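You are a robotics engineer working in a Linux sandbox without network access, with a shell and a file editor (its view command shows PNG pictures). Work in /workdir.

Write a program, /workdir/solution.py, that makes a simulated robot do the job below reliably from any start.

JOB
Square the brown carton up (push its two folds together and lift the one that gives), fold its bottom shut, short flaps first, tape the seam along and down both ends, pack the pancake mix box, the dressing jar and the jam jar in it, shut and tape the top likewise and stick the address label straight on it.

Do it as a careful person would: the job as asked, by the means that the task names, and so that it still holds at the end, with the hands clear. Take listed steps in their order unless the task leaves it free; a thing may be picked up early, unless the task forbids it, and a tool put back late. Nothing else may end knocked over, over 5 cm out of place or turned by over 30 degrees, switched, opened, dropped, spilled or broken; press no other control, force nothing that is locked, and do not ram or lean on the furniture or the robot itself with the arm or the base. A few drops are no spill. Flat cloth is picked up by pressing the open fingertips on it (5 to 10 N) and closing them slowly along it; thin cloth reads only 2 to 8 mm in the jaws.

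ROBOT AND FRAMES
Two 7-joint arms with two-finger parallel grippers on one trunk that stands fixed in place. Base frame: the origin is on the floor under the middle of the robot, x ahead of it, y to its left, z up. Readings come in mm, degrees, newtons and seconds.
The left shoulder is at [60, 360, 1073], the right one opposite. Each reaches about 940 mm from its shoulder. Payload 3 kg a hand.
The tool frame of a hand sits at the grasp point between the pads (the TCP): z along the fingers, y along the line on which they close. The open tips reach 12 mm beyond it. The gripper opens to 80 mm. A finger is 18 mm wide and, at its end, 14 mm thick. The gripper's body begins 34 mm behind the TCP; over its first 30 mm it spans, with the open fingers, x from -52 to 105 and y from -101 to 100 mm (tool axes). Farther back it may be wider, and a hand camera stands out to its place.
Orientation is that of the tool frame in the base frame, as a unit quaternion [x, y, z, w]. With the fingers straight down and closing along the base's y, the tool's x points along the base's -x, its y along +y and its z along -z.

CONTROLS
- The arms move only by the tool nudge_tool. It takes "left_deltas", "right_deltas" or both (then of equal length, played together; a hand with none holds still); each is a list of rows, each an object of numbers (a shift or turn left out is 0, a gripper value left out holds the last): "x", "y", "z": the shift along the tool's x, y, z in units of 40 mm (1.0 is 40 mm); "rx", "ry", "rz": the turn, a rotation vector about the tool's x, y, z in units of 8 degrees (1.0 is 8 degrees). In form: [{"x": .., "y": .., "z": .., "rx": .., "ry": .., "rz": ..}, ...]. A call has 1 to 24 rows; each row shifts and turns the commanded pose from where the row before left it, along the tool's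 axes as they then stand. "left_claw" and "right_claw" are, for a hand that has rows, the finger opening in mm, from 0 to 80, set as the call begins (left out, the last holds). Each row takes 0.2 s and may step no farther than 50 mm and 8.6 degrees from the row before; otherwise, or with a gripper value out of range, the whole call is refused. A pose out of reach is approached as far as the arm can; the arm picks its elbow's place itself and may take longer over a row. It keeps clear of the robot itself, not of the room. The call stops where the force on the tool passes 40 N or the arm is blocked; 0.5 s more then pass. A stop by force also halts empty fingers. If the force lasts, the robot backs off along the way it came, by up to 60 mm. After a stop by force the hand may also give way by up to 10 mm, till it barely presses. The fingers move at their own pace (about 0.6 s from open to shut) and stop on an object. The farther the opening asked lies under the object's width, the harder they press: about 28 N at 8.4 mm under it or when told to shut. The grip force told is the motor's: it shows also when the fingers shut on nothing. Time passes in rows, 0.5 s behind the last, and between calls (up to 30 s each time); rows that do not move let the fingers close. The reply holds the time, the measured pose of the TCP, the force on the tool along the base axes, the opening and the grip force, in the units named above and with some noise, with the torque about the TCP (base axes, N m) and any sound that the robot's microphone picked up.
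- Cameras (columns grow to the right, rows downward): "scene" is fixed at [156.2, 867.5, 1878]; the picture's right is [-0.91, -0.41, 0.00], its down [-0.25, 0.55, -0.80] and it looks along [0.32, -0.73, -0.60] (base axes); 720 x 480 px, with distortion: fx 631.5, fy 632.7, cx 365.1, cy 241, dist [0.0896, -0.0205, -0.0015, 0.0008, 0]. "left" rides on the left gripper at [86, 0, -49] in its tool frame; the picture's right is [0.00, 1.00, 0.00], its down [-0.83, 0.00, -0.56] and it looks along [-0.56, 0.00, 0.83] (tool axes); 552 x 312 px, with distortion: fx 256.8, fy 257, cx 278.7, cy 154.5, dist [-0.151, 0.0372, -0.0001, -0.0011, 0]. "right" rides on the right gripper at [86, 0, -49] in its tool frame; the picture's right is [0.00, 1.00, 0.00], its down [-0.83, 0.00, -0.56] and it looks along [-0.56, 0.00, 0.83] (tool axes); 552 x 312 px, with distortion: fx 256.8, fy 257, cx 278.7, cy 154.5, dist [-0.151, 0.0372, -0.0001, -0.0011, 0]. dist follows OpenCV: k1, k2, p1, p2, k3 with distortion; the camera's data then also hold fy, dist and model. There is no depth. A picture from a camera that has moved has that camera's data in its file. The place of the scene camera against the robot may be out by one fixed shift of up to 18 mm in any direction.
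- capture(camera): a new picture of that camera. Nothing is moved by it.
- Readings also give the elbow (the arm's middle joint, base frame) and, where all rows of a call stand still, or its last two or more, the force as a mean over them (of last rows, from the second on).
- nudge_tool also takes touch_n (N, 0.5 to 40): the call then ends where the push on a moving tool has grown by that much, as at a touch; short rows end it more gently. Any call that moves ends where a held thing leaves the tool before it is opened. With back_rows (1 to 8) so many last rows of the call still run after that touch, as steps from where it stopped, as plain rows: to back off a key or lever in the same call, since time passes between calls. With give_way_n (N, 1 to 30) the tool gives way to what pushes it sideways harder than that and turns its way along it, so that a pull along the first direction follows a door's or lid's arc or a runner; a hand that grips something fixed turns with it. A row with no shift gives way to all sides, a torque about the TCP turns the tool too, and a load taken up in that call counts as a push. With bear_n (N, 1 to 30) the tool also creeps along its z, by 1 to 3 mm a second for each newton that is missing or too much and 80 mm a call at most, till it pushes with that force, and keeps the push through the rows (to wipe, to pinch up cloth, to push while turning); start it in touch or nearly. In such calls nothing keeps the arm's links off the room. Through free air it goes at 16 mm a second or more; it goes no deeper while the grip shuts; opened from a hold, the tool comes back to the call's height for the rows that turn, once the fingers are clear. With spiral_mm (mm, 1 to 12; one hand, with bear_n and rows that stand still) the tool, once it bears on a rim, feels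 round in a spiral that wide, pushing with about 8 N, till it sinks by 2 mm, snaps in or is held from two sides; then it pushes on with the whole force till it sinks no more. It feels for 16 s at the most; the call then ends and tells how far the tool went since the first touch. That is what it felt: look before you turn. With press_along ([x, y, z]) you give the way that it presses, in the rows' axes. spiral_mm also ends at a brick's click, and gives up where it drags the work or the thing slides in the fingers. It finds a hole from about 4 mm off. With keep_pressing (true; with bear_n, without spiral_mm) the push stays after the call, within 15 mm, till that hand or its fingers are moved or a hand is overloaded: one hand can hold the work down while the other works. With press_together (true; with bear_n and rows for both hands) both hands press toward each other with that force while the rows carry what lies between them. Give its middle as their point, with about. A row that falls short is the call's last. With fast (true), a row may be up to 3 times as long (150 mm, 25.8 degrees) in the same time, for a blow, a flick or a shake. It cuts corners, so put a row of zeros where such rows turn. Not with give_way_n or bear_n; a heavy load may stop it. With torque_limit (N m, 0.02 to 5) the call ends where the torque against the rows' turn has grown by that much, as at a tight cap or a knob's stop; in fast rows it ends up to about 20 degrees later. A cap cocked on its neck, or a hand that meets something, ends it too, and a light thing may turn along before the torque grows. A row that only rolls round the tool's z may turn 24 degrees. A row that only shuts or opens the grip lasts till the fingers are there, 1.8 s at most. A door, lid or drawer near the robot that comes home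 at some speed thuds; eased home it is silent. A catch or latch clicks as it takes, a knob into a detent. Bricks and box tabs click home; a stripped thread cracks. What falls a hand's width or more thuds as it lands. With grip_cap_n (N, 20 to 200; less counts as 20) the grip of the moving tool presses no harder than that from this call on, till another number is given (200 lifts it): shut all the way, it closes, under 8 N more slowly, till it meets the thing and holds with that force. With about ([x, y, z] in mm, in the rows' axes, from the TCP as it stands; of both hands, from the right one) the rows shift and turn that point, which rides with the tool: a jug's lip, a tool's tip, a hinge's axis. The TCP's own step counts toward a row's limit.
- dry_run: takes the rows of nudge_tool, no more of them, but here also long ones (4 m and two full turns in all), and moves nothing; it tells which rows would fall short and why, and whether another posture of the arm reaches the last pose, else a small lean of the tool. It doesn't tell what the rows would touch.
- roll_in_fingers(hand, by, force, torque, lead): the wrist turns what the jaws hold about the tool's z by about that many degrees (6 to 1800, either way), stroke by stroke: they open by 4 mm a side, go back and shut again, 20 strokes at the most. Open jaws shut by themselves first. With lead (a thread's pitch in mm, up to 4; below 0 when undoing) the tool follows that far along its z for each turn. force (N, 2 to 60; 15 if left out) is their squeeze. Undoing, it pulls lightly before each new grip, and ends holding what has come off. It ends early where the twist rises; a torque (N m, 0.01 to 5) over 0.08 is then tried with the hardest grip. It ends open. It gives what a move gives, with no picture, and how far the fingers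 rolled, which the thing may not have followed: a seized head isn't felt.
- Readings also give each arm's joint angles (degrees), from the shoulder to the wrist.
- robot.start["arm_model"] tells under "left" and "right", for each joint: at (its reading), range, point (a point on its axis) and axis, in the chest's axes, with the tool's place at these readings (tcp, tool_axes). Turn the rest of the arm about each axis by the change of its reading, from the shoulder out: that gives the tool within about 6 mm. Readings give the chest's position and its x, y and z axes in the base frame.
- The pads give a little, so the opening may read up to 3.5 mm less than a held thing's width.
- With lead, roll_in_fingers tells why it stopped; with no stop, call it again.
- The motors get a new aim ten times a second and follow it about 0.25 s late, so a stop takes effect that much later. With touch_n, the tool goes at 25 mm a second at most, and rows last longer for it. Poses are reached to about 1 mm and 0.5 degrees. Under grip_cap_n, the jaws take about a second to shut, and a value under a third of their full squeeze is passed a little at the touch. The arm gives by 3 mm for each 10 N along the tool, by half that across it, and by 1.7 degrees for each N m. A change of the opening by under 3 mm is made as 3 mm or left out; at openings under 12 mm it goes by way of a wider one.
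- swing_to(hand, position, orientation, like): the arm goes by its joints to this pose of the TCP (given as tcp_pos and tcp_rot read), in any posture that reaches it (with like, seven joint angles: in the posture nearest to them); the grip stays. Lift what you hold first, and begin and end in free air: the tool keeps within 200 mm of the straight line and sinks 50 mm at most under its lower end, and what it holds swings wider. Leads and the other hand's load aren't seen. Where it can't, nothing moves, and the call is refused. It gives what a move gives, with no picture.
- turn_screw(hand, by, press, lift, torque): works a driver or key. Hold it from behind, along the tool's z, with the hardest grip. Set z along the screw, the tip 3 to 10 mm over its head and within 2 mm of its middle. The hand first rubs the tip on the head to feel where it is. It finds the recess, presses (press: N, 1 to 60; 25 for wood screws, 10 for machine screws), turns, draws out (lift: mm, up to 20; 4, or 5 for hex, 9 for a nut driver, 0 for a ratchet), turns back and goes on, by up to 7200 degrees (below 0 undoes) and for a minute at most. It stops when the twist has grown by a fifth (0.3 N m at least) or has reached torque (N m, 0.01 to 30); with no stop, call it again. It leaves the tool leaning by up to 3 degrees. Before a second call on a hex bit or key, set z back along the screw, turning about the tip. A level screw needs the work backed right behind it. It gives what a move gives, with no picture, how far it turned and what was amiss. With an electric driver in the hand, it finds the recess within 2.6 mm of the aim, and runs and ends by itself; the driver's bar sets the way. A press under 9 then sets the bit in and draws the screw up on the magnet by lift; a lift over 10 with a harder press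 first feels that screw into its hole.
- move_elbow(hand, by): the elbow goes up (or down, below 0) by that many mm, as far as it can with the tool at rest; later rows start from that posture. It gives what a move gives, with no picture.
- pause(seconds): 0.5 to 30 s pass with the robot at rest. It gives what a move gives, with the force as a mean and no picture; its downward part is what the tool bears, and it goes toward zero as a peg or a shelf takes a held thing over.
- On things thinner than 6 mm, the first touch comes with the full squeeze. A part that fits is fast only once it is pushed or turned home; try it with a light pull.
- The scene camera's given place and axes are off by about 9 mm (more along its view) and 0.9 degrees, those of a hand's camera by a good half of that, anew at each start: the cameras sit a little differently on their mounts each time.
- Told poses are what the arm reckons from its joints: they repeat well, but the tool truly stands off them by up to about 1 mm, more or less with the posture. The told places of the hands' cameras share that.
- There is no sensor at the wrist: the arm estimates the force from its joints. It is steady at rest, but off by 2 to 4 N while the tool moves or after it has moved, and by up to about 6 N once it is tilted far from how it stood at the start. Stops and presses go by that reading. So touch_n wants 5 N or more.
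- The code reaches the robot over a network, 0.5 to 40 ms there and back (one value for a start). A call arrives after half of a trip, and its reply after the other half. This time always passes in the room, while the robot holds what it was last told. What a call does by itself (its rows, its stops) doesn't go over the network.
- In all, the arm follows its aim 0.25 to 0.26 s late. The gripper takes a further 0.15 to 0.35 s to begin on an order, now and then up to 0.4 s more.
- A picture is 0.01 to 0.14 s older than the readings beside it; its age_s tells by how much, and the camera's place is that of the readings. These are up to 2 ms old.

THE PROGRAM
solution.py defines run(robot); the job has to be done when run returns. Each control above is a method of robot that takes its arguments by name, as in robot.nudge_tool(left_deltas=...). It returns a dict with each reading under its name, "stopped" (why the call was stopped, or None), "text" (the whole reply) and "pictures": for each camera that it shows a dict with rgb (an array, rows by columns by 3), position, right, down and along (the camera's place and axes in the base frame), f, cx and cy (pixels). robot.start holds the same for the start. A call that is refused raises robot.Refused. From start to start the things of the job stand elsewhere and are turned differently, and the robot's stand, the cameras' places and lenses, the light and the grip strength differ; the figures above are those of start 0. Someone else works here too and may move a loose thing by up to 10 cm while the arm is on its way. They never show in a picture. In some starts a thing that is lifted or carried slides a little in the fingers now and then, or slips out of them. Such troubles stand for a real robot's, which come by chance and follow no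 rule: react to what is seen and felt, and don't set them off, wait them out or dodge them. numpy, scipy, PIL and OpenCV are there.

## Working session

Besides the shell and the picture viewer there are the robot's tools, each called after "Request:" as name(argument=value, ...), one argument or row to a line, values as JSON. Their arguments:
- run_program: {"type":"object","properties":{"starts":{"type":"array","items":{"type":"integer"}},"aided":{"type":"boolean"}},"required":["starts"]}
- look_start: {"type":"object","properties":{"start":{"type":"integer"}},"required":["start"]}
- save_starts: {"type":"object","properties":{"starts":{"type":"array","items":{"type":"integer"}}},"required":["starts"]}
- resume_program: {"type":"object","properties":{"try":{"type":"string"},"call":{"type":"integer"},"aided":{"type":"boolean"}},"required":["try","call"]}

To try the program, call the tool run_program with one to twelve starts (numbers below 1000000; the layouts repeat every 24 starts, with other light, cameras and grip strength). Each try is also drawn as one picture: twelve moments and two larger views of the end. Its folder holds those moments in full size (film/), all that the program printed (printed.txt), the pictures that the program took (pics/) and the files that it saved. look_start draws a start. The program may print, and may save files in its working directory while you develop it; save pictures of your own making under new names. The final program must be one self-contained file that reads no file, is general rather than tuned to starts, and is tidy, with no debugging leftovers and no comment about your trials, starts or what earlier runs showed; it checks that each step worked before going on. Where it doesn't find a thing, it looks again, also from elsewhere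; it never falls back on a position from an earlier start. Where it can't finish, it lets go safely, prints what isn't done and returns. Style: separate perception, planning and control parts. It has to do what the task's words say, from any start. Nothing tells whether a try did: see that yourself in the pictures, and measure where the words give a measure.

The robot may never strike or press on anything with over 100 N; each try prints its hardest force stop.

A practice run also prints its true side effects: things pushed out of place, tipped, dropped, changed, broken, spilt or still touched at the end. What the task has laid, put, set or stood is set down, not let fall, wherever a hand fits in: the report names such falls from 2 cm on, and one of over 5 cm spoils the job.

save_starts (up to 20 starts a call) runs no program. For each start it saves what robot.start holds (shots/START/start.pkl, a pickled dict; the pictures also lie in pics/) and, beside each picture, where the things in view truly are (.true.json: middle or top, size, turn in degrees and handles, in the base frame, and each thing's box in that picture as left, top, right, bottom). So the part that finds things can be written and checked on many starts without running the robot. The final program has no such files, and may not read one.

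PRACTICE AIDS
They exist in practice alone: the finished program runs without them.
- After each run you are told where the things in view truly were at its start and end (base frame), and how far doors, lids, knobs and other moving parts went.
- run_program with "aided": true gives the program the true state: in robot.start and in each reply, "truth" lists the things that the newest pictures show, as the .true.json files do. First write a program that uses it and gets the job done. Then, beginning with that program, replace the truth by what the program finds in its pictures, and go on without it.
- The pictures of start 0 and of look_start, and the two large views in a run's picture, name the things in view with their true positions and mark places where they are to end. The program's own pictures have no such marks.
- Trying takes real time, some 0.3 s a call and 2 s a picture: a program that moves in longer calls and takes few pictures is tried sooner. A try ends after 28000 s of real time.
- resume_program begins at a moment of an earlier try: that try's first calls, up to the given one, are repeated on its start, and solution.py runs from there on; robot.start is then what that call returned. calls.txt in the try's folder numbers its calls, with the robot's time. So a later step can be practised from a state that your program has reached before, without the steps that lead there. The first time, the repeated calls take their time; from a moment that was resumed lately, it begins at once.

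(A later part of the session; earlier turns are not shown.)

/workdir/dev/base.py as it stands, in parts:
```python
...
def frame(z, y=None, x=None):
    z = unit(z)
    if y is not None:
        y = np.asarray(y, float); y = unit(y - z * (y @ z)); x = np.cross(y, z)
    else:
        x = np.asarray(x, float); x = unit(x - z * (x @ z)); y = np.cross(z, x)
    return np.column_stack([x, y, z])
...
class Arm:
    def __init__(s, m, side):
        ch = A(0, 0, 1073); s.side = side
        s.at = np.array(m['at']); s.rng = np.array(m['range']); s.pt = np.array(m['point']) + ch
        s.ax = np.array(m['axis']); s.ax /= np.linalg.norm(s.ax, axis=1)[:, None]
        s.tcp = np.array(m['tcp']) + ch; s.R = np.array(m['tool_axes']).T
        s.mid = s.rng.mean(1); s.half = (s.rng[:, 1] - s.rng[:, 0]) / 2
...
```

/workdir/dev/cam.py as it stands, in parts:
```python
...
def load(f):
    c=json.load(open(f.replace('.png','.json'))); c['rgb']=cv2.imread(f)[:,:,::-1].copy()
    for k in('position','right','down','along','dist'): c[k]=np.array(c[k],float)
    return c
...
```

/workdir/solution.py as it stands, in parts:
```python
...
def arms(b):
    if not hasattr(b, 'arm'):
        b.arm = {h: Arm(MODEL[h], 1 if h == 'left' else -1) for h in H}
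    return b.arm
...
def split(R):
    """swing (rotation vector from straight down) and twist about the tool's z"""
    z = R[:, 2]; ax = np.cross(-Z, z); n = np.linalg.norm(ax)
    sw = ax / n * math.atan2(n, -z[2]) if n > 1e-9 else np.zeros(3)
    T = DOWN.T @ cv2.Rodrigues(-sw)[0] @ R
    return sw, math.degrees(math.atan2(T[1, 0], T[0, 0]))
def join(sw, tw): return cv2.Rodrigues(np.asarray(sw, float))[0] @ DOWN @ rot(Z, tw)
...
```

```bash
mkdir -p /workdir/src; cd /workdir; cat > src/10_geometry.py <<'EOF'
"""Square up a flat carton, tape its bottom, pack three goods, tape its top and label it.

Parts: geometry, perception, planning, control.  Units: mm, degrees, newtons; base frame.
"""
import itertools
import math

import cv2
import numpy as np

# =============================================================================================
# Geometry
# =============================================================================================

X, Y, Z = np.eye(3)
HANDS = ('left', 'right')


class Trouble(Exception):
    """A step did not work out."""


def vec(*values):
    return np.array(values, float)


def unit(v):
    return np.asarray(v, float) / np.linalg.norm(v)


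def level(v):
    return vec(v[0], v[1], 0)


def sin(degrees):
    return math.sin(math.radians(degrees))


def cos(degrees):
    return math.cos(math.radians(degrees))


def wrap(degrees, period=360):
    return (degrees + period / 2) % period - period / 2


def heading(degrees):
    return vec(cos(degrees), sin(degrees), 0)


def bearing(v):
    return math.degrees(math.atan2(v[1], v[0]))


def from_rotvec(radians):
    return cv2.Rodrigues(np.asarray(radians, float))[0]


def to_rotvec(R):
    return cv2.Rodrigues(np.ascontiguousarray(R))[0].ravel()


def turn(axis, degrees):
    return from_rotvec(unit(axis) * math.radians(degrees))


def axes(z, x):
    """The rotation with this z axis whose x axis is nearest to x."""
    z = unit(z)
    x = unit(x - z * (z @ x))
    return np.column_stack([x, np.cross(z, x), z])


def leaning(camera_side, degrees):
    """Fingers down, the camera toward camera_side and raised by leaning the hand away from it."""
    side = unit(level(camera_side))
    return axes(side * sin(degrees) - Z * cos(degrees), side * cos(degrees) + Z * sin(degrees))


DOWN = leaning(-X, 0)


class Pose:
    """A place and an orientation."""

    def __init__(self, p, R=np.eye(3)):
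        self.p, self.R = np.asarray(p, float), R

    @staticmethod
    def upright(p, yaw):
        return Pose(p, turn(Z, yaw))

    @staticmethod
    def touching(point, R, tip):
        """The pose with orientation R whose own point tip lies at point."""
        return Pose(point - R @ tip, R)

    x = property(lambda self: self.R[:, 0])
    y = property(lambda self: self.R[:, 1])
    z = property(lambda self: self.R[:, 2])
    yaw = property(lambda self: bearing(self.x))

    def __matmul__(self, other):
        return Pose(self.p + self.R @ other.p, self.R @ other.R)

    def inverse(self):
        return Pose(-self.R.T @ self.p, self.R.T)

    def at(self, x, y, z):
        return self.p + self.R @ (x, y, z)

    def outer(self, points):
        return np.asarray(points) @ self.R.T + self.p

    def inner(self, points):
        return (np.asarray(points) - self.p) @ self.R

    def moved(self, shift):
        return Pose(self.p + shift, self.R)

    def raised(self, by):
        return self.moved(Z * by)

    def at_height(self, z):
        return self.raised(z - self.p[2])

    def backed(self, by):
        return self.moved(-self.z * by)

    def angle_to(self, other):
        return math.degrees(np.linalg.norm(to_rotvec(self.R.T @ other.R)))

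    def distance_to(self, other):
        return float(np.linalg.norm(self.p - other.p))

    def toward(self, other, share):
        return Pose(self.p + (other.p - self.p) * share, self.R @ from_rotvec(to_rotvec(self.R.T @ other.R) * share))


def subdivide(paths, step, swivel):
    """Fills in equally long lists of poses, in step with each other; their first poses are left out."""
    filled = [[] for _ in paths]
    for k in range(1, len(paths[0])):
        count = max(max(1, math.ceil(path[k - 1].distance_to(path[k]) / step),
                        math.ceil(path[k - 1].angle_to(path[k]) / swivel)) for path in paths)
        for path, out in zip(paths, filled):
            out += [path[k - 1].toward(path[k], i / count) for i in range(1, count + 1)]
    return filled


class Solid:
    """A block: the pose of its middle and its size."""

    def __init__(self, pose, size):
        self.pose, self.half = pose, np.asarray(size, float) / 2

    def placed(self, pose):
        return Solid(pose @ self.pose, 2 * self.half)

    def corners(self):
        return self.pose.outer(np.array(list(itertools.product((-1, 1), repeat=3))) * self.half)

    def distance(self, points):
        out = np.abs(self.pose.inner(points)) - self.half
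        return np.linalg.norm(np.maximum(out, 0), axis=-1) + np.minimum(out.max(axis=-1), 0)

    def surface(self, spacing=25):
        """Points all over the block's faces."""
        ticks = [np.linspace(-h, h, 1 + math.ceil(2 * h / spacing)) for h in self.half]
        grid = np.stack(np.meshgrid(*ticks), -1).reshape(-1, 3)
        return self.pose.outer(grid[(np.abs(grid) >= self.half - 1e-6).any(axis=1)])


def block(x, y, z):
    """The solid between these limits along each axis."""
    limits = np.array([x, y, z], float)
    return Solid(Pose(limits.mean(axis=1)), np.abs(limits[:, 1] - limits[:, 0]))


EOF
cat > src/30_arms.py <<'EOF'
# =============================================================================================
# Planning: the arms
# =============================================================================================

TIP_CAMERA_SIDE, TIP_FAR_SIDE = vec(9, 0, 12), vec(-9, 0, 12)      # edges of the fingertips, tool frame
HAND_BALLS = np.array(                                             # x, y, z, radius in the tool frame
    [(0, y, -56, 24) for y in range(-80, 81, 20)]
    + [(0, -45, -85, 30), (0, 0, -85, 32), (0, 45, -85, 30), (-38, 0, -58, 19), (-38, 0, -72, 19),
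       (88, 0, -62, 25), (52, 0, -75, 15), (0, 0, -125, 46), (0, -55, -122, 32), (0, 55, -122, 32),
       (0, 0, -170, 48), (0, 0, -210, 54)], float)
STRAIGHT_ELBOW = 30            # the fourth joint's reading when the arm is stretched
ENOUGH_MARGIN = 22             # degrees from the joints' limits beyond which nothing is gained
ENOUGH_ROOM = 25               # mm from obstacles beyond which nothing is gained


def finger_balls(opening):
    return np.array([(0, side * (opening / 2 + out), z, radius) for side in (-1, 1)
                     for out, z, radius in ((7, 3, 9), (9, -10, 11), (13, -24, 13))], float)


class Arm:
    """The kinematics of one arm, worked out for many postures at once."""

    def __init__(self, model, chest):
        self.zero = np.array(model['at'], float)
        self.limits = np.array(model['range'], float)
        self.limits[3, 0] = STRAIGHT_ELBOW
        self.points = chest.outer(model['point'])
        self.axes = np.array([unit(chest.R @ axis) for axis in model['axis']])
        self.tool = chest @ Pose(model['tcp'], np.array(model['tool_axes'], float).T)
        self.cross = np.array([np.cross(np.eye(3), axis) for axis in self.axes])
        self.shoulder = self.points[0]

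    def chain(self, q):
        """The tool's places and orientations, and the joints' points and axes."""
        angles = np.radians(q - self.zero)[:, :, None, None]
        spins = np.eye(3) + np.sin(angles) * self.cross + (1 - np.cos(angles)) * (self.cross @ self.cross)
        R, t = np.broadcast_to(np.eye(3), (len(q), 3, 3)), np.zeros((len(q), 3))
        points, directions = np.empty((len(q), 7, 3)), np.empty((len(q), 7, 3))
        for i in range(7):
            points[:, i], directions[:, i] = R @ self.points[i] + t, R @ self.axes[i]
            R = R @ spins[:, i]
            t = points[:, i] - R @ self.points[i]
        return R @ self.tool.p + t, R @ self.tool.R, points, directions

    def nearer(self, q, pose):
        """The least joint motion toward a pose, and how far off the tool was (mm)."""
        p, R, points, directions = self.chain(q)
        Q = pose.R @ R.transpose(0, 2, 1)
        spin = np.stack([Q[:, 2, 1] - Q[:, 1, 2], Q[:, 0, 2] - Q[:, 2, 0], Q[:, 1, 0] - Q[:, 0, 1]], 1) / 2
        size = np.linalg.norm(spin, axis=1) + 1e-12
        spin *= (np.arctan2(size, (np.trace(Q, axis1=1, axis2=2) - 1) / 2) / size)[:, None]
        error = np.hstack([(pose.p - p) / 300, spin])
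        J = np.concatenate([np.cross(directions, p[:, None] - points) / 300, directions], 2)
        step = np.degrees(J @ np.linalg.solve(J.transpose(0, 2, 1) @ J + 4e-4 * np.eye(6), error[:, :, None]))[:, :, 0]
        step *= np.minimum(1, 25 / (np.abs(step).max(axis=1, keepdims=True) + 1e-9))
        return q + step, 300 * np.linalg.norm(error, axis=1)

    def postures(self, pose, count=90):
        """Different postures that reach a pose."""
        q = np.random.RandomState(0).uniform(self.limits[:, 0] * 0.85, self.limits[:, 1] * 0.85, (count, 7))
        q[:, 1], q[:, 3] = np.abs(q[:, 1]) * 0.8, 100
        for _ in range(32):
            q, off = self.nearer(q, pose)
            q = np.clip(q, self.limits[:, 0] + 4, self.limits[:, 1] - 4)
        kept = []
        for posture in q[off < 1]:
            if all(np.abs(posture - other).max() > 8 for other in kept):
                kept.append(posture)
        return np.array(kept).reshape(-1, 7)

    def follow(self, q, path):
        """The postures along a path (steps, postures, joints) and each one's least margin to the limits."""
        trail, lost = [q], np.zeros(len(q), bool)
        for pose in subdivide([path], 35, 9)[0]:
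            for _ in range(3):
                q, off = self.nearer(q, pose)
            lost |= (off > 3) | (np.abs(q - trail[-1]).max(axis=1) > 35)
            trail.append(q)
            if lost.all():
                break
        trail = np.array(trail)
        return trail, np.where(lost, -99, self.margin(trail).min(axis=0))

    def margin(self, q):
        return np.minimum(q - self.limits[:, 0], self.limits[:, 1] - q).min(axis=-1)

    def balls(self, q, extra=np.zeros((0, 4))):
        """The middles and radii of balls that cover forearm, wrist, hand and what rides on the tool."""
        p, R, points, directions = self.chain(q)
        riding = np.vstack([HAND_BALLS, extra])
        elbow, wrist, across = points[:, 3], points[:, 5], directions[:, 5]
        links = [(wrist, 58), (wrist + 70 * across, 52), (wrist + (elbow - wrist) * 0.25 + 60 * across, 48),
                 ((elbow + wrist) / 2, 62), (wrist + (elbow - wrist) * 0.75, 66), (elbow, 80)]
        middles = np.concatenate([p[:, None] + riding[:, :3] @ R.transpose(0, 2, 1),
                                  np.stack([middle for middle, _ in links], 1)], 1)
        return middles, np.concatenate([riding[:, 3], [radius for _, radius in links]])

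    def room(self, trail, solids, extra=np.zeros((0, 4)), other=None):
        """For each posture's trail, the least distance to the solids and to the other arm's balls."""
        middles, radii = self.balls(trail.reshape(-1, 7), extra)
        least = np.full(len(middles), 999.0)
        for solid in solids:
            least = np.minimum(least, (solid.distance(middles) - radii).min(axis=1))
        if other is not None:
            for middle, radius in zip(*other):
                least = np.minimum(least, (np.linalg.norm(middles - middle, axis=2) - radii).min(axis=1) - radius - 15)
        return least.reshape(trail.shape[:2]).min(axis=0)

    def rate(self, q, path, solids, extra=np.zeros((0, 4)), other=None):
        """How well each posture follows a path; at 0 it meets a limit or an obstacle."""
        if not len(q):
            return np.zeros(0)
        trail, margin = self.follow(q, path)
        score = np.minimum(margin, ENOUGH_MARGIN)
        able = margin > 0
        if able.any():
            room = self.room(trail[:, able], solids, extra, other)
            score[able] = np.minimum(score[able], 3 + room) + np.minimum(room, ENOUGH_ROOM) / 10 + score[able] / 10
        return score

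    def best_rating(self, path, solids=(), extra=np.zeros((0, 4))):
        return self.rate(self.postures(path[0]), path, solids, extra).max(initial=-99)


def tilt_and_twist(R):
    """An orientation as a tilt from straight down (rotation vector) and a twist about the fingers."""
    axis = np.cross(-Z, R[:, 2])
    size = np.linalg.norm(axis)
    tilt = axis / size * math.atan2(size, -R[2, 2]) if size > 1e-9 else np.zeros(3)
    return tilt, bearing((DOWN.T @ from_rotvec(-tilt) @ R)[:, 0])


def crossings(start, end):
    """Ways from one pose to another that keep the fingers as low as they can, twisting either way round."""
    (tilt0, twist0), (tilt1, twist1) = tilt_and_twist(start.R), tilt_and_twist(end.R)
    short = wrap(twist1 - twist0)
    for twist in (short, short - math.copysign(360, short)):
        if abs(twist) < 320:
            count = max(3, math.ceil(abs(twist) / 30))
            yield [Pose(start.p + (end.p - start.p) * share,
                        from_rotvec(tilt0 + (tilt1 - tilt0) * share) @ DOWN @ turn(Z, twist0 + twist * share))
                   for share in np.linspace(0, 1, count + 1)]


EOF
cat > tmp/k4.py <<'EOF'
for f in ('10_geometry','30_arms'): exec(open(f'/workdir/src/{f}.py').read())
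import pickle,time,json
np.set_printoptions(precision=1,suppress=True,linewidth=200)
d=pickle.load(open('/workdir/shots/4/start.pkl','rb')); print([k for k in d], {k:type(v) for k,v in d['pictures']['left'].items()})
chest=Pose(d['chest position'],np.array(d['chest axes']).T)
arm=Arm(d['arm_model']['right'],chest)
print(arm.chain(np.array([d['right_joint angles']]))[0], d['right_tcp_pos'])
t=time.time(); q=arm.postures(Pose([650,-250,850],DOWN)); print(len(q),time.time()-t)
t=time.time(); s=arm.rate(q,[Pose([650,-250,850],DOWN),Pose([750,-50,1050],leaning(Y,20)),Pose([550,-450,850],leaning(Y,20))],[block((0,2000),(-1000,1000),(0,740))]); print(s,time.time()-t)
EOF
python3 tmp/k4.py
```

```text
['stopped', 'text', 'clock', 'left_tcp_pos', 'left_tcp_rot', 'left_contact_force', 'left_wrist_torque', 'left_width', 'left_grip_force', 'left_joint angles', 'left_elbow', 'right_tcp_pos', 'right_tcp_rot', 'right_contact_force', 'right_wrist_torque', 'right_width', 'right_grip_force', 'right_joint angles', 'right_elbow', 'chest position', 'chest axes', 'pictures', 'arm_model'] {'position': <class 'numpy.ndarray'>, 'right': <class 'numpy.ndarray'>, 'down': <class 'numpy.ndarray'>, 'along': <class 'numpy.ndarray'>, 'f': <class 'float'>, 'cx': <class 'float'>, 'cy': <class 'float'>, 'fy': <class 'float'>, 'dist': <class 'numpy.ndarray'>, 'model': <class 'str'>, 'age_s': <class 'float'>, 'rgb': <class 'numpy.ndarray'>}
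[[ 382.1 -355.8 1042. ]] [382.4, -355.8, 1042.4]
20 0.06200909614562988
[ 19.2  26.7  -0.4  26.7  15.2  23.6 -18.8  26.7  13.5   6.9   7.9  26.7 -23.1  -4.4  26.7  26.7 -23.1  -5.5  26.7  23.4] 0.03608560562133789
```

```bash
cd /workdir; cat > src/50_body.py <<'EOF'
# =============================================================================================
# Control: moving the arms
# =============================================================================================

class Body:
    """The robot's readings and its plain moves."""

    def __init__(self, robot):
        self.robot = robot
        self.reading = dict(robot.start)
        self.aim = {hand: self.pose(hand) for hand in HANDS}
        self.sounds = []

    def note(self, reply):
        self.reading.update(reply)
        self.sounds += [word for word in ('rip', 'snap', 'thud') for line in reply['text'].split('\n')
                        if line.startswith('heard') for _ in range(line.count(word))]
        return reply

    def pose(self, hand):
        *axis, w = self.reading[hand + '_tcp_rot']
        size = np.linalg.norm(axis) + 1e-12
        return Pose(self.reading[hand + '_tcp_pos'], from_rotvec(np.array(axis) / size * 2 * math.atan2(size, w)))

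    def force(self, hand):
        return np.array(self.reading[hand + '_contact_force'], float)

    def joints(self, hand):
        return np.array([self.reading[hand + '_joint angles']], float)

    def opening(self, hand):
        return self.reading[hand + '_width']

    @staticmethod
    def rows(start, path):
        rows = []
        for before, after in zip([start] + path, path):
            change = before.inverse() @ after
            values = np.concatenate([change.p / 40, np.degrees(to_rotvec(change.R)) / 8])
            rows.append(dict(zip(('x', 'y', 'z', 'rx', 'ry', 'rz'), values.tolist())))
        return rows

    def move(self, paths, step=45, swivel=8, claws=None, slack=15, **options):
        """Takes the hands through equally long lists of poses.  Returns whether a touch ended the move."""
        hands = list(paths)
        filled = dict(zip(hands, subdivide([[self.aim[hand]] + list(paths[hand]) for hand in hands], step, swivel)))
        openings = {hand + '_claw': float(width) for hand, width in (claws or {}).items()}
        for first in range(0, len(filled[hands[0]]), 24):
            parts = {hand: filled[hand][first:first + 24] for hand in hands}
            deltas = {hand + '_deltas': self.rows(self.aim[hand], parts[hand]) for hand in hands}
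            reply = self.note(self.robot.nudge_tool(**deltas, **openings, **options))
            short = [hand for hand in hands if self.pose(hand).distance_to(parts[hand][-1]) > slack
                     or self.pose(hand).angle_to(parts[hand][-1]) > 8]
            for hand in hands:
                self.aim[hand] = self.pose(hand) if reply['stopped'] or hand in short else parts[hand][-1]
            if reply['stopped'] and 'touch_n' in options:
                return True
            if reply['stopped'] or short:
                raise Trouble(reply['stopped'] or 'the %s hand fell short' % short[0])
        return False

    def go(self, hand, *path, claw=None, **options):
        return self.move({hand: path}, claws=None if claw is None else {hand: claw}, **options)

    def grip(self, hand, width):
        self.note(self.robot.nudge_tool(**{hand + '_deltas': [{}], hand + '_claw': float(width)}))
        return self.opening(hand)

    def rest(self, seconds=0.5):
        self.note(self.robot.pause(seconds=seconds))

    def swing(self, hand, pose, posture):
        spin = to_rotvec(pose.R)
        angle = np.linalg.norm(spin) + 1e-12
        quaternion = (spin / angle * math.sin(angle / 2)).tolist() + [math.cos(angle / 2)]
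        reply = self.note(self.robot.swing_to(hand=hand, position=pose.p.tolist(), orientation=quaternion,
                                              like=posture.tolist()))
        self.aim[hand] = self.pose(hand)
        if reply['stopped']:
            raise Trouble(reply['stopped'])

    def falls_short(self, hand, path):
        """Whether the robot itself expects this hand to fall short somewhere on a path."""
        rows = self.rows(self.aim[hand], list(path)[:24])
        try:
            return 'fall short' in self.robot.dry_run(**{hand + '_deltas': rows})['text']
        except self.robot.Refused:
            return False


class Mover:
    """Brings a hand through free air to where a path begins, in a posture that can follow the path."""

    def __init__(self, body, room):
        self.body, self.room = body, room
        chest = Pose(body.reading['chest position'], np.array(body.reading['chest axes'], float).T)
        self.arms = {hand: Arm(body.reading['arm_model'][hand], chest) for hand in HANDS}
        self.loads = {hand: np.zeros((0, 4)) for hand in HANDS}

    def other_arm(self, hand):
        other = HANDS[1 - HANDS.index(hand)]
        middles, radii = self.arms[other].balls(self.body.joints(other), self.loads[other])
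        return middles[0], radii

    def reach(self, hand, path, handled=(), claw=None, step=45):
        """Goes to path[0].  The things named in handled may be touched by the rest of the path."""
        if claw is not None and abs(claw - self.body.opening(hand)) > 3:
            self.body.grip(hand, claw)
        extra = np.vstack([self.loads[hand], finger_balls(self.body.opening(hand))])
        routes = Routes(self.arms[hand], self.body.joints(hand), self.body.aim[hand], self.room.solids(), extra,
                        self.other_arm(hand))
        for before, posture, after in routes.toward(list(path), self.room.solids(*handled)):
            if posture is None and self.body.falls_short(hand, after):
                continue
            if posture is not None:
                if before:
                    self.body.go(hand, *before, step=step)
                try:
                    self.body.swing(hand, after[0], posture)
                except self.body.robot.Refused:
                    continue
            self.body.go(hand, *after, step=step)
            return
        raise Trouble('the %s hand finds no way there' % hand)


EOF
cat >> src/30_arms.py <<'EOF'
class Routes:
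    """Finds ways through free air for one arm, from where it stands."""

    HEIGHTS = (0, 960, 1040, 1120)
    GOOD = 18

    def __init__(self, arm, q, start, solids, extra, other):
        self.arm, self.q, self.start = arm, q, start
        self.solids, self.extra, self.other = solids, extra, other

    def toward(self, path, path_solids):
        """Yields (poses before a swing, the swing's posture or None, poses after), the best first."""
        found, tried = [], set()
        for height in self.HEIGHTS:
            lifted, hover = (pose.at_height(max(height, pose.p[2])) for pose in (self.start, path[0]))
            if (lifted.p[2], hover.p[2]) in tried:
                continue
            tried.add((lifted.p[2], hover.p[2]))
            for crossing in self.direct(lifted, hover):
                way = crossing + [path[0]]
                rating, q = self.travel(self.q, [self.start] + way)
                if rating[0] > 0:
                    rating = min(rating[0], self.arm.rate(q, path, path_solids)[0])
                    if rating >= self.GOOD:
                        yield [], None, way
                    else:
                        found.append((rating, ([], None, way)))
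            if height > 1000:
                found += self.swings(lifted, hover, path, path_solids)
        found.sort(key=lambda entry: -entry[0])
        yield from (route for rating, route in found[:8] if rating > 0)

    def direct(self, lifted, hover):
        """Straight crossings, then ones that bend toward the robot or away from it."""
        for bend in (0, -110, 70):
            for crossing in crossings(lifted, hover):
                shares = np.linspace(0, 1, len(crossing))
                outward = unit(level((lifted.p + hover.p) / 2 - self.arm.shoulder))
                yield [pose.moved(outward * bend * sin(180 * share)) for pose, share in zip(crossing, shares)]

    def travel(self, q, way):
        """Rates a way through free air.  Where it starts or ends near something, it may stay that near."""
        trail, margin = self.arm.follow(q, way)
        if (margin <= 0).all():
            return margin, trail[-1]
        return np.minimum(np.minimum(margin + 8, 30), self.clearness(trail)), trail[-1]

    def clearness(self, trail):
        room, *ends = (self.arm.room(part, self.solids, self.extra, self.other) for part in (trail, trail[:1], trail[-1:]))
        return np.where(room >= np.minimum(*ends) - 1, 30, room - 6)

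    def swings(self, lifted, hover, path, path_solids):
        rating, q = self.travel(self.q, [self.start, lifted])
        postures = self.arm.postures(hover)
        if rating[0] <= 0 or not len(postures):
            return []
        ratings, arrived = self.travel(postures, [hover, path[0]])
        ratings = np.minimum(ratings, self.arm.rate(arrived, path, path_solids))
        trail = q + (postures - q) * np.linspace(0, 1, 25)[:, None, None]
        ratings = np.minimum(ratings, self.clearness(trail) - 8) - np.abs(postures - q).max(axis=1) / 60
        return [(rating, ([lifted], posture, [hover, path[0]])) for rating, posture in zip(ratings, postures)]


EOF
cat > src/40_plans.py <<'EOF'
# =============================================================================================
# Planning: the room and the paths of the steps
# =============================================================================================

class Room:
    """What is known to stand where."""

    def __init__(self):
        self.things = {}

    def solids(self, *but):
        return [solid for name, solids in self.things.items() if name not in but for solid in solids]


EOF
cat > dev/harness.py <<'EOF'
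import time, json
np.set_printoptions(precision=1, suppress=True, linewidth=200)
class Dev:
    def __init__(s, robot):
        s.body = b = Body(robot); s.room = Room(); s.mover = Mover(b, s.room); s.T = {}; s.seen = set()
        note = b.note
        def noted(rep):
            for t in rep.get('truth', []): s.T[t['name']] = t
            if rep.get('pictures'): s.seen = {t['name'] for t in rep.get('truth', [])}
            for l in rep['text'].split('\n'):
                if l.startswith('heard'): print('   ', l)
            return note(rep)
        b.note = noted; noted(robot.start); b.rest(); b.aim = {h: b.pose(h) for h in HANDS}
        s.room.things['table'] = [block((545, 1042), (-797, 150), (700, 740))]
        s.room.things['wall'] = [block((1045, 1500), (-2000, 2000), (0, 2500))]
        s.room.things['leaflet'] = [block((920, 1045), (-330, 90), (740, 1030))]
        s.room.things['feeder'] = [block((630, 775), (-675, -555), (740, 818))]
    def cap(s, c='scene'): return s.body.note(s.body.robot.capture(camera=c))
    def st(s, tag):
        b = s.body; print(tag, 't%.0f' % b.reading['clock'], *[f"{h[0].upper()} {b.pose(h).p} F{b.force(h)} w{b.opening(h)}" for h in HANDS])
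    def show(s, tag, cam='scene', only='top'):
        s.cap(cam); s.st(tag); t = s.T['brown carton']
        print('     ', t['centre'], t['yaw'], t['tilt'], '' if 'brown carton' in s.seen else 'OLD', ' '.join(''.join(w[0] for w in n.split()[2:]) + '=%.0f' % t['now'] for n, t in sorted(s.T.items()) if 'now' in t and n in s.seen and only in n))
    def thing(s, n):
        t = s.T[n]; return Pose.upright(t['centre'], t['yaw'])
    def rim(s, z=844):
        t = s.T['brown carton']; p = Pose.upright(t['centre'], t['yaw']); yaw = wrap(t['yaw'], 180)
        c = p.at(0, 76.75 if abs(wrap(t['yaw'])) < 90 else -76.75, 0); c[2] = z
        return Pose.upright(c, yaw)
EOF
cat > tmp/mk2.sh <<'EOF'
#!/bin/bash
cd /workdir; cat src/*.py dev/harness.py > solution.py; cat >> solution.py; python3 -m py_compile solution.py
EOF
chmod +x tmp/mk2.sh; tail -4 runs/048_start11/calls.txt
tmp/mk2.sh <<'EOF'
def flap(rim, side, a):
    """hinge point, direction along the flap and normal of its outer face; a>0 inward"""
    inw = -side * rim.y
    return rim.at(0, side * 75, 0), inw * sin(a) + Z * cos(a), -inw * cos(a) + Z * sin(a)
def under(rim, side, a, lam, x=0):
    hinge, d, n = flap(rim, side, a); R = leaning(side * rim.y, -lam)
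    if a < -lam: return Pose.touching(hinge + d * 76 + n * 3.5 + rim.x * x, R, vec(-9, 0, -2))
    f = min(1, (a + lam) / 20)
    return Pose.touching(hinge + d * (62 + 2 * f) + n * 3.5 + rim.x * x, R, TIP_FAR_SIDE)
def run(robot):
    d = Dev(robot); b, m = d.body, d.mover
    m.reach('right', [Pose([480, -480, 1100], DOWN)]); d.cap(); rim = d.rim(); print(rim.p, rim.yaw, d.T.get('leaflet'))
    d.room.things['carton'] = [block((-145, 145), (-155, 155), (-104, 76)).placed(rim)]
    for name, end in (('dressing jar', 1), ('jam jar', -1)):
        c = d.thing(name).p; c[2] = 806
        grasp = Pose(c, leaning(m.arms['right'].shoulder - c, -8))
        m.reach('right', [grasp.raised(90), grasp], claw=76); b.go('right', grasp, step=20); b.grip('right', 0); d.st('grip')
        b.go('right', grasp.raised(100)); b.rest(); d.st('up'); m.loads['right'] = np.array([[0, 0, 15, 30], [0, 0, 45, 33.]])
        put = Pose(rim.at(end * 62, 0, -21), leaning(-end * rim.x, -8))
        m.reach('right', [put.raised(180), put], ['carton']); b.go('right', put.raised(15), step=20); d.st('above'); b.go('right', put, step=3); d.show('down'); print(b.joints('right'))
        b.grip('right', 66); m.loads['right'] = np.zeros((0, 4)); b.go('right', put.raised(140), step=20); d.show('out', 'right'); print(d.T[name]['centre'], d.T[name]['tilt'])
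    m.reach('right', [Pose([480, -480, 1100], DOWN)]); d.cap(); rim = d.rim()
    sides = dict(left=1, right=-1)
    both = lambda angles: {h: [under(rim, s, a, 35) for a in angles] for h, s in sides.items()}
    for h, s in sides.items():
        first = under(rim, s, -80, 35).moved(s * rim.y * 12)
        m.reach(h, [first.raised(90).moved(s * rim.y * 15), first] + both(range(-70, 50, 20))[h], ['carton'], claw=50); b.go(h, first.moved(s * rim.y * 10), step=15); b.go(h, first, step=5)
    b.move(both(range(-80, -39, 10)), step=6); d.show('-40')
    prev = -40
    for top in (0, 20, 40, 60):
        b.move(both(range(prev, top + 1, 10)), step=6); d.show('at %d' % top)
        prev = top - 70; b.move(both(range(top, prev - 1, -10)), step=10); d.show('rest')
EOF
```

```text
438 575.2 s capture
439 576.4 s nudge_tool
440 578.3 s nudge_tool
441 578.3 s capture
```

Request:
resume_program(
  try="048_start11",
  call=441,
  aided=true,
)

```text
start 11: the program crashed; ended at 587 s after 5 calls; force stops 0; side effects: pancake mix was dropped, not set down; pancake mix box was let fall 5 cm into its place; picture: runs/050_start11/film.png
truly, at the start (base frame, mm): brown carton middle [707.0, -255.0, 742.0], turned -90.0 degrees; pancake mix box middle [578.0, 11.0, 761.0], turned 94.0 degrees; brown carton inside top [662.0, -255.0, 818.0], turned -90.0 degrees; dressing jar middle [779.0, -50.0, 772.0], turned 37.0 degrees; jam jar middle [723.0, 80.0, 772.0], turned -146.0 degrees; address label middle [687.0, -615.0, 815.0], turned -90.0 degrees; brown carton back bottom flap middle [618.0, -405.0, 751.0], turned to 0.0 degrees (shut 90.0, open 0.0); brown carton right bottom flap middle [622.0, -435.0, 744.0], turned to -0.0 degrees (shut 90.0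, open 0.0); brown carton front bottom flap middle [618.0, -255.0, 742.0], turned to 0.0 degrees (shut 90.0, open 0.0); brown carton left bottom flap middle [622.0, -225.0, 748.0], turned to 0.0 degrees (shut 90.0, open 0.0); brown carton back wall middle [707.0, -405.0, 751.0], turned to 178.0 degrees (shut 90.0, open 0.0); brown carton right wall middle [707.0, -435.0, 744.0], turned to 2.0 degrees (shut 90.0, open 0.0); brown carton left wall middle [707.0, -225.0, 748.0], turned to 2.0 degrees (shut 90.0, open 0.0)
truly, at the end (base frame, mm): brown carton middle [657.0, -326.0, 792.0], turned 170.0 degrees; pancake mix box middle [665.0, -248.0, 766.0], turned 79.0 degrees; jam jar middle [723.0, 80.0, 772.0], turned -146.0 degrees; address label middle [687.0, -615.0, 815.0], turned -90.0 degrees; brown carton front top flap middle [651.0, -361.0, 858.0], turned to -67.7 degrees (shut 90.0, open 0.0); brown carton right top flap middle [547.0, -229.0, 873.0], turned to -28.0 degrees (shut 90.0, open 0.0); brown carton right wall middle [565.0, -232.0, 792.0], turned to 89.8 degrees (shut 90.0, open 0.0); label feeder middle [713.0, -615.0, 777.0], turned -90.0 degrees; brown carton left top flap middle [792.0, -272.0, 873.0], turned to -27.1 degrees (shut 90.0, open 0.0); brown carton right bottom flap middle [602.0, -238.0, 745.0], turned to 89.7 degrees (shut 90.0, open 0.0)
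truly, parts that move: brown carton back bottom flap turns from 90 (shut) to 0 (open) degrees: 0 at the start, 0 to 90 on the way, 90 at the end; brown carton right bottom flap turns from 90 (shut) to 0 (open) degrees: -0 at the start, -0 to 89.7 on the way, 89.7 at the end; brown carton front bottom flap turns from 90 (shut) to 0 (open) degrees: 0 at the start, 0 to 90 on the way, 90 at the end; brown carton left bottom flap turns from 90 (shut) to 0 (open) degrees: 0 at the start, 0 to 89.7 on the way, 89.7 at the end; brown carton back wall turns from 90 (shut) to 0 (open) degrees: 178 at the start, 90.2 to 178 on the way, 90.2 at the end; brown carton right wall turns from 90 (shut) to 0 (open) degrees: 2 at the start, 2 to 89.8 on the way, 89.8 at the end; brown carton left wall turns from 90 (shut) to 0 (open) degrees: 2 at the start, 2 to 89.8 on the way, 89.8 at the end; brown carton back top flap turns from 90 (shut) to 0 (open) degrees: -68.5 at the start, -68.5 to -68.3 on the way, -68.3 at the end
[ 670.3 -250.4  844. ] -10.0 {'name': 'leaflet', 'centre': [971.0, -120.0, 885.0], 'size': [420.0, 136.0, 290.0], 'yaw': -90.0, 'tilt': 0, 'foot_top_z': [740.0, 1030.0]}
Traceback (most recent call last):
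  File "solution.py", line 571, in run
    c = d.thing(name).p; c[2] = 806
        ~~~~~~~^^^^^^
  File "solution.py", line 552, in thing
    t = s.T[n]; return Pose.upright(t['centre'], t['yaw'])
        ~~~^^^
KeyError: 'dressing jar'
```

```bash
cd /workdir; sed -i 's/c = d.thing(name).p; c\[2\] = 806/c = vec(779, -50, 806) if end > 0 else vec(723, 80, 806)/; s/print(d.T\[name\]\[.centre.\], d.T\[name\]\[.tilt.\])/print(d.T.get(name))/; s/print(rim.p, rim.yaw, d.T.get(.leaflet.))/pass/' solution.py; sed -i 's/block((920, 1045), (-330, 90), (740, 1030))/block((903, 1045), (-330, 90), (740, 1030))/' dev/harness.py
```

```text
(no output)
```

Request:
resume_program(
  try="048_start11",
  call=441,
  aided=true,
)

```text
start 11: the program crashed; ended at 589 s after 6 calls; force stops 0; side effects: pancake mix was dropped, not set down; pancake mix box was let fall 5 cm into its place; picture: runs/051_start11/film.png
truly, at the start (base frame, mm): brown carton middle [707.0, -255.0, 742.0], turned -90.0 degrees; pancake mix box middle [578.0, 11.0, 761.0], turned 94.0 degrees; brown carton inside top [662.0, -255.0, 818.0], turned -90.0 degrees; dressing jar middle [779.0, -50.0, 772.0], turned 37.0 degrees; jam jar middle [723.0, 80.0, 772.0], turned -146.0 degrees; address label middle [687.0, -615.0, 815.0], turned -90.0 degrees; brown carton back bottom flap middle [618.0, -405.0, 751.0], turned to 0.0 degrees (shut 90.0, open 0.0); brown carton right bottom flap middle [622.0, -435.0, 744.0], turned to -0.0 degrees (shut 90.0, open 0.0); brown carton front bottom flap middle [618.0, -255.0, 742.0], turned to 0.0 degrees (shut 90.0, open 0.0); brown carton left bottom flap middle [622.0, -225.0, 748.0], turned to 0.0 degrees (shut 90.0, open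 0.0); brown carton back wall middle [707.0, -405.0, 751.0], turned to 178.0 degrees (shut 90.0, open 0.0); brown carton right wall middle [707.0, -435.0, 744.0], turned to 2.0 degrees (shut 90.0, open 0.0); brown carton left wall middle [707.0, -225.0, 748.0], turned to 2.0 degrees (shut 90.0, open 0.0)
truly, at the end (base frame, mm): brown carton middle [657.0, -326.0, 792.0], turned 170.0 degrees; pancake mix box middle [665.0, -248.0, 766.0], turned 79.0 degrees; brown carton inside top [670.0, -250.0, 748.0], turned 170.0 degrees; dressing jar middle [779.0, -50.0, 772.0], turned 37.0 degrees; jam jar middle [723.0, 80.0, 772.0], turned -146.0 degrees; address label middle [687.0, -615.0, 815.0], turned -90.0 degrees; brown carton front top flap middle [651.0, -361.0, 858.0], turned to -67.7 degrees (shut 90.0, open 0.0); brown carton right top flap middle [547.0, -229.0, 873.0], turned to -28.0 degrees (shut 90.0, open 0.0); brown carton right wall middle [565.0, -232.0, 792.0], turned to 89.8 degrees (shut 90.0, open 0.0); label feeder middle [713.0, -615.0, 777.0], turned -90.0 degrees; brown carton left top flap middle [792.0, -272.0, 873.0], turned to -27.1 degrees (shut 90.0, open 0.0); brown carton right bottom flap middle [602.0, -238.0, 745.0], turned to 89.7 degrees (shut 90.0, open 0.0)
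truly, parts that move: brown carton back bottom flap turns from 90 (shut) to 0 (open) degrees: 0 at the start, 0 to 90 on the way, 90 at the end; brown carton right bottom flap turns from 90 (shut) to 0 (open) degrees: -0 at the start, -0 to 89.7 on the way, 89.7 at the end; brown carton front bottom flap turns from 90 (shut) to 0 (open) degrees: 0 at the start, 0 to 90 on the way, 90 at the end; brown carton left bottom flap turns from 90 (shut) to 0 (open) degrees: 0 at the start, 0 to 0 on the way, 0 at the end; brown carton back wall turns from 90 (shut) to 0 (open) degrees: 178 at the start, 90.2 to 178 on the way, 90.2 at the end; brown carton right wall turns from 90 (shut) to 0 (open) degrees: 2 at the start, 2 to 89.8 on the way, 89.8 at the end; brown carton left wall turns from 90 (shut) to 0 (open) degrees: 2 at the start, 2 to 89.8 on the way, 89.8 at the end; brown carton front top flap turns from 90 (shut) to 0 (open) degrees: -67.7 at the start, -67.7 to -67.7 on the way, -67.7 at the end
Traceback (most recent call last):
  File "solution.py", line 573, in run
    m.reach('right', [grasp.raised(90), grasp], claw=76); b.go('right', grasp, step=20); b.grip('right', 0); d.st('grip')
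    ~~~~~~~^^^^^^^^^^^^^^^^^^^^^^^^^^^^^^^^^^^^^^^^^^^^^
  File "solution.py", line 525, in reach
    raise Trouble('the %s hand finds no way there' % hand)
<run_path>.Trouble: the right hand finds no way there
```

```bash
cd /workdir; python3 - <<'EOF'
import json,glob
T={}
for s in (7,8,9,11,14,17,23):
    for f in glob.glob(f'/workdir/shots/{s}/**/*.true.json',recursive=True):
        d=json.load(open(f)); d=d if isinstance(d,list) else d.get('things',d)
        for t in d: T[t['name']]=t
for n,t in sorted(T.items()):
    if 'carton' in n or 'label' in n: print({k:v for k,v in t.items() if k!='box'})
EOF
ls runs/046_start11/pics | head -8
```

```text
{'name': 'address label', 'centre': [687.0, -615.0, 815.0], 'size': [76.0, 114.0, 0.0], 'yaw': -90.0, 'tilt': 0, 'foot_top_z': [814.0, 816.0]}
{'name': 'brown carton', 'centre': [707.0, -255.0, 742.0], 'size': [210.0, 101.0, 4.0], 'yaw': -90.0, 'tilt': 0, 'foot_top_z': [740.0, 743.0]}
{'name': 'brown carton back bottom flap', 'centre': [618.0, -405.0, 751.0], 'handles': [[588.0, -439.0, 751.0]], 'moves': 'turns', 'axis': [0.0, -1.0, 0.0], 'pivot': [656.0, -405.0, 751.0], 'now': 0.0, 'shut_open': [90.0, 0.0]}
{'name': 'brown carton back top flap', 'centre': [796.0, -405.0, 751.0], 'handles': [[826.0, -405.0, 751.0]], 'moves': 'turns', 'axis': [0.0, 1.0, 0.0], 'pivot': [758.0, -405.0, 751.0], 'now': 0.0, 'shut_open': [90.0, 0.0]}
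{'name': 'brown carton back wall', 'centre': [707.0, -405.0, 751.0], 'moves': 'turns', 'axis': [-1.0, 0.0, 0.0], 'pivot': [707.0, -510.0, 749.0], 'now': 178.0, 'shut_open': [90.0, 0.0]}
{'name': 'brown carton front bottom flap', 'centre': [618.0, -255.0, 742.0], 'handles': [[588.0, -221.0, 742.0]], 'moves': 'turns', 'axis': [0.0, 1.0, 0.0], 'pivot': [656.0, -255.0, 742.0], 'now': 0.0, 'shut_open': [90.0, 0.0]}
{'name': 'brown carton front top flap', 'centre': [796.0, -255.0, 742.0], 'handles': [[826.0, -255.0, 742.0]], 'moves': 'turns', 'axis': [0.0, -1.0, 0.0], 'pivot': [758.0, -255.0, 742.0], 'now': 0.0, 'shut_open': [90.0, 0.0]}
{'name': 'brown carton inside', 'top': [662.0, -255.0, 818.0], 'size': [198.0, 138.0], 'yaw': -90.0}
{'name': 'brown carton left bottom flap', 'centre': [622.0, -225.0, 748.0], 'handles': [[592.0, -249.0, 749.0]], 'moves': 'turns', 'axis': [0.0, -1.0, 0.03], 'pivot': [660.0, -225.0, 748.0], 'now': 0.0, 'shut_open': [90.0, 0.0]}
{'name': 'brown carton left top flap', 'centre': [792.0, -225.0, 748.0], 'handles': [[822.0, -225.0, 748.0]], 'moves': 'turns', 'axis': [0.0, 1.0, -0.03], 'pivot': [754.0, -225.0, 748.0], 'now': 0.0, 'shut_open': [90.0, 0.0]}
{'name': 'brown carton left wall', 'centre': [707.0, -225.0, 748.0], 'moves': 'turns', 'axis': [-1.0, 0.0, 0.0], 'pivot': [707.0, -300.0, 749.0], 'now': 2.0, 'shut_open': [90.0, 0.0]}
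{'name': 'brown carton right bottom flap', 'centre': [622.0, -435.0, 744.0], 'handles': [[592.0, -411.0, 744.0]], 'moves': 'turns', 'axis': [0.0, 1.0, -0.03], 'pivot': [660.0, -435.0, 744.0], 'now': -0.0, 'shut_open': [90.0, 0.0]}
{'name': 'brown carton right top flap', 'centre': [792.0, -435.0, 744.0], 'handles': [[822.0, -435.0, 744.0]], 'moves': 'turns', 'axis': [0.0, -1.0, 0.03], 'pivot': [754.0, -435.0, 744.0], 'now': -0.0, 'shut_open': [90.0, 0.0]}
{'name': 'brown carton right wall', 'centre': [707.0, -435.0, 744.0], 'moves': 'turns', 'axis': [-1.0, 0.0, 0.0], 'pivot': [707.0, -360.0, 743.0], 'now': 2.0, 'shut_open': [90.0, 0.0]}
{'name': 'label feeder', 'centre': [713.0, -615.0, 777.0], 'size': [120.0, 118.0, 75.0], 'yaw': -90.0, 'tilt': 0, 'foot_top_z': [740.0, 815.0]}
425_scene.json
425_scene.png
432_scene.json
432_scene.png
435_scene.json
435_scene.png
437_scene.json
437_scene.png
```

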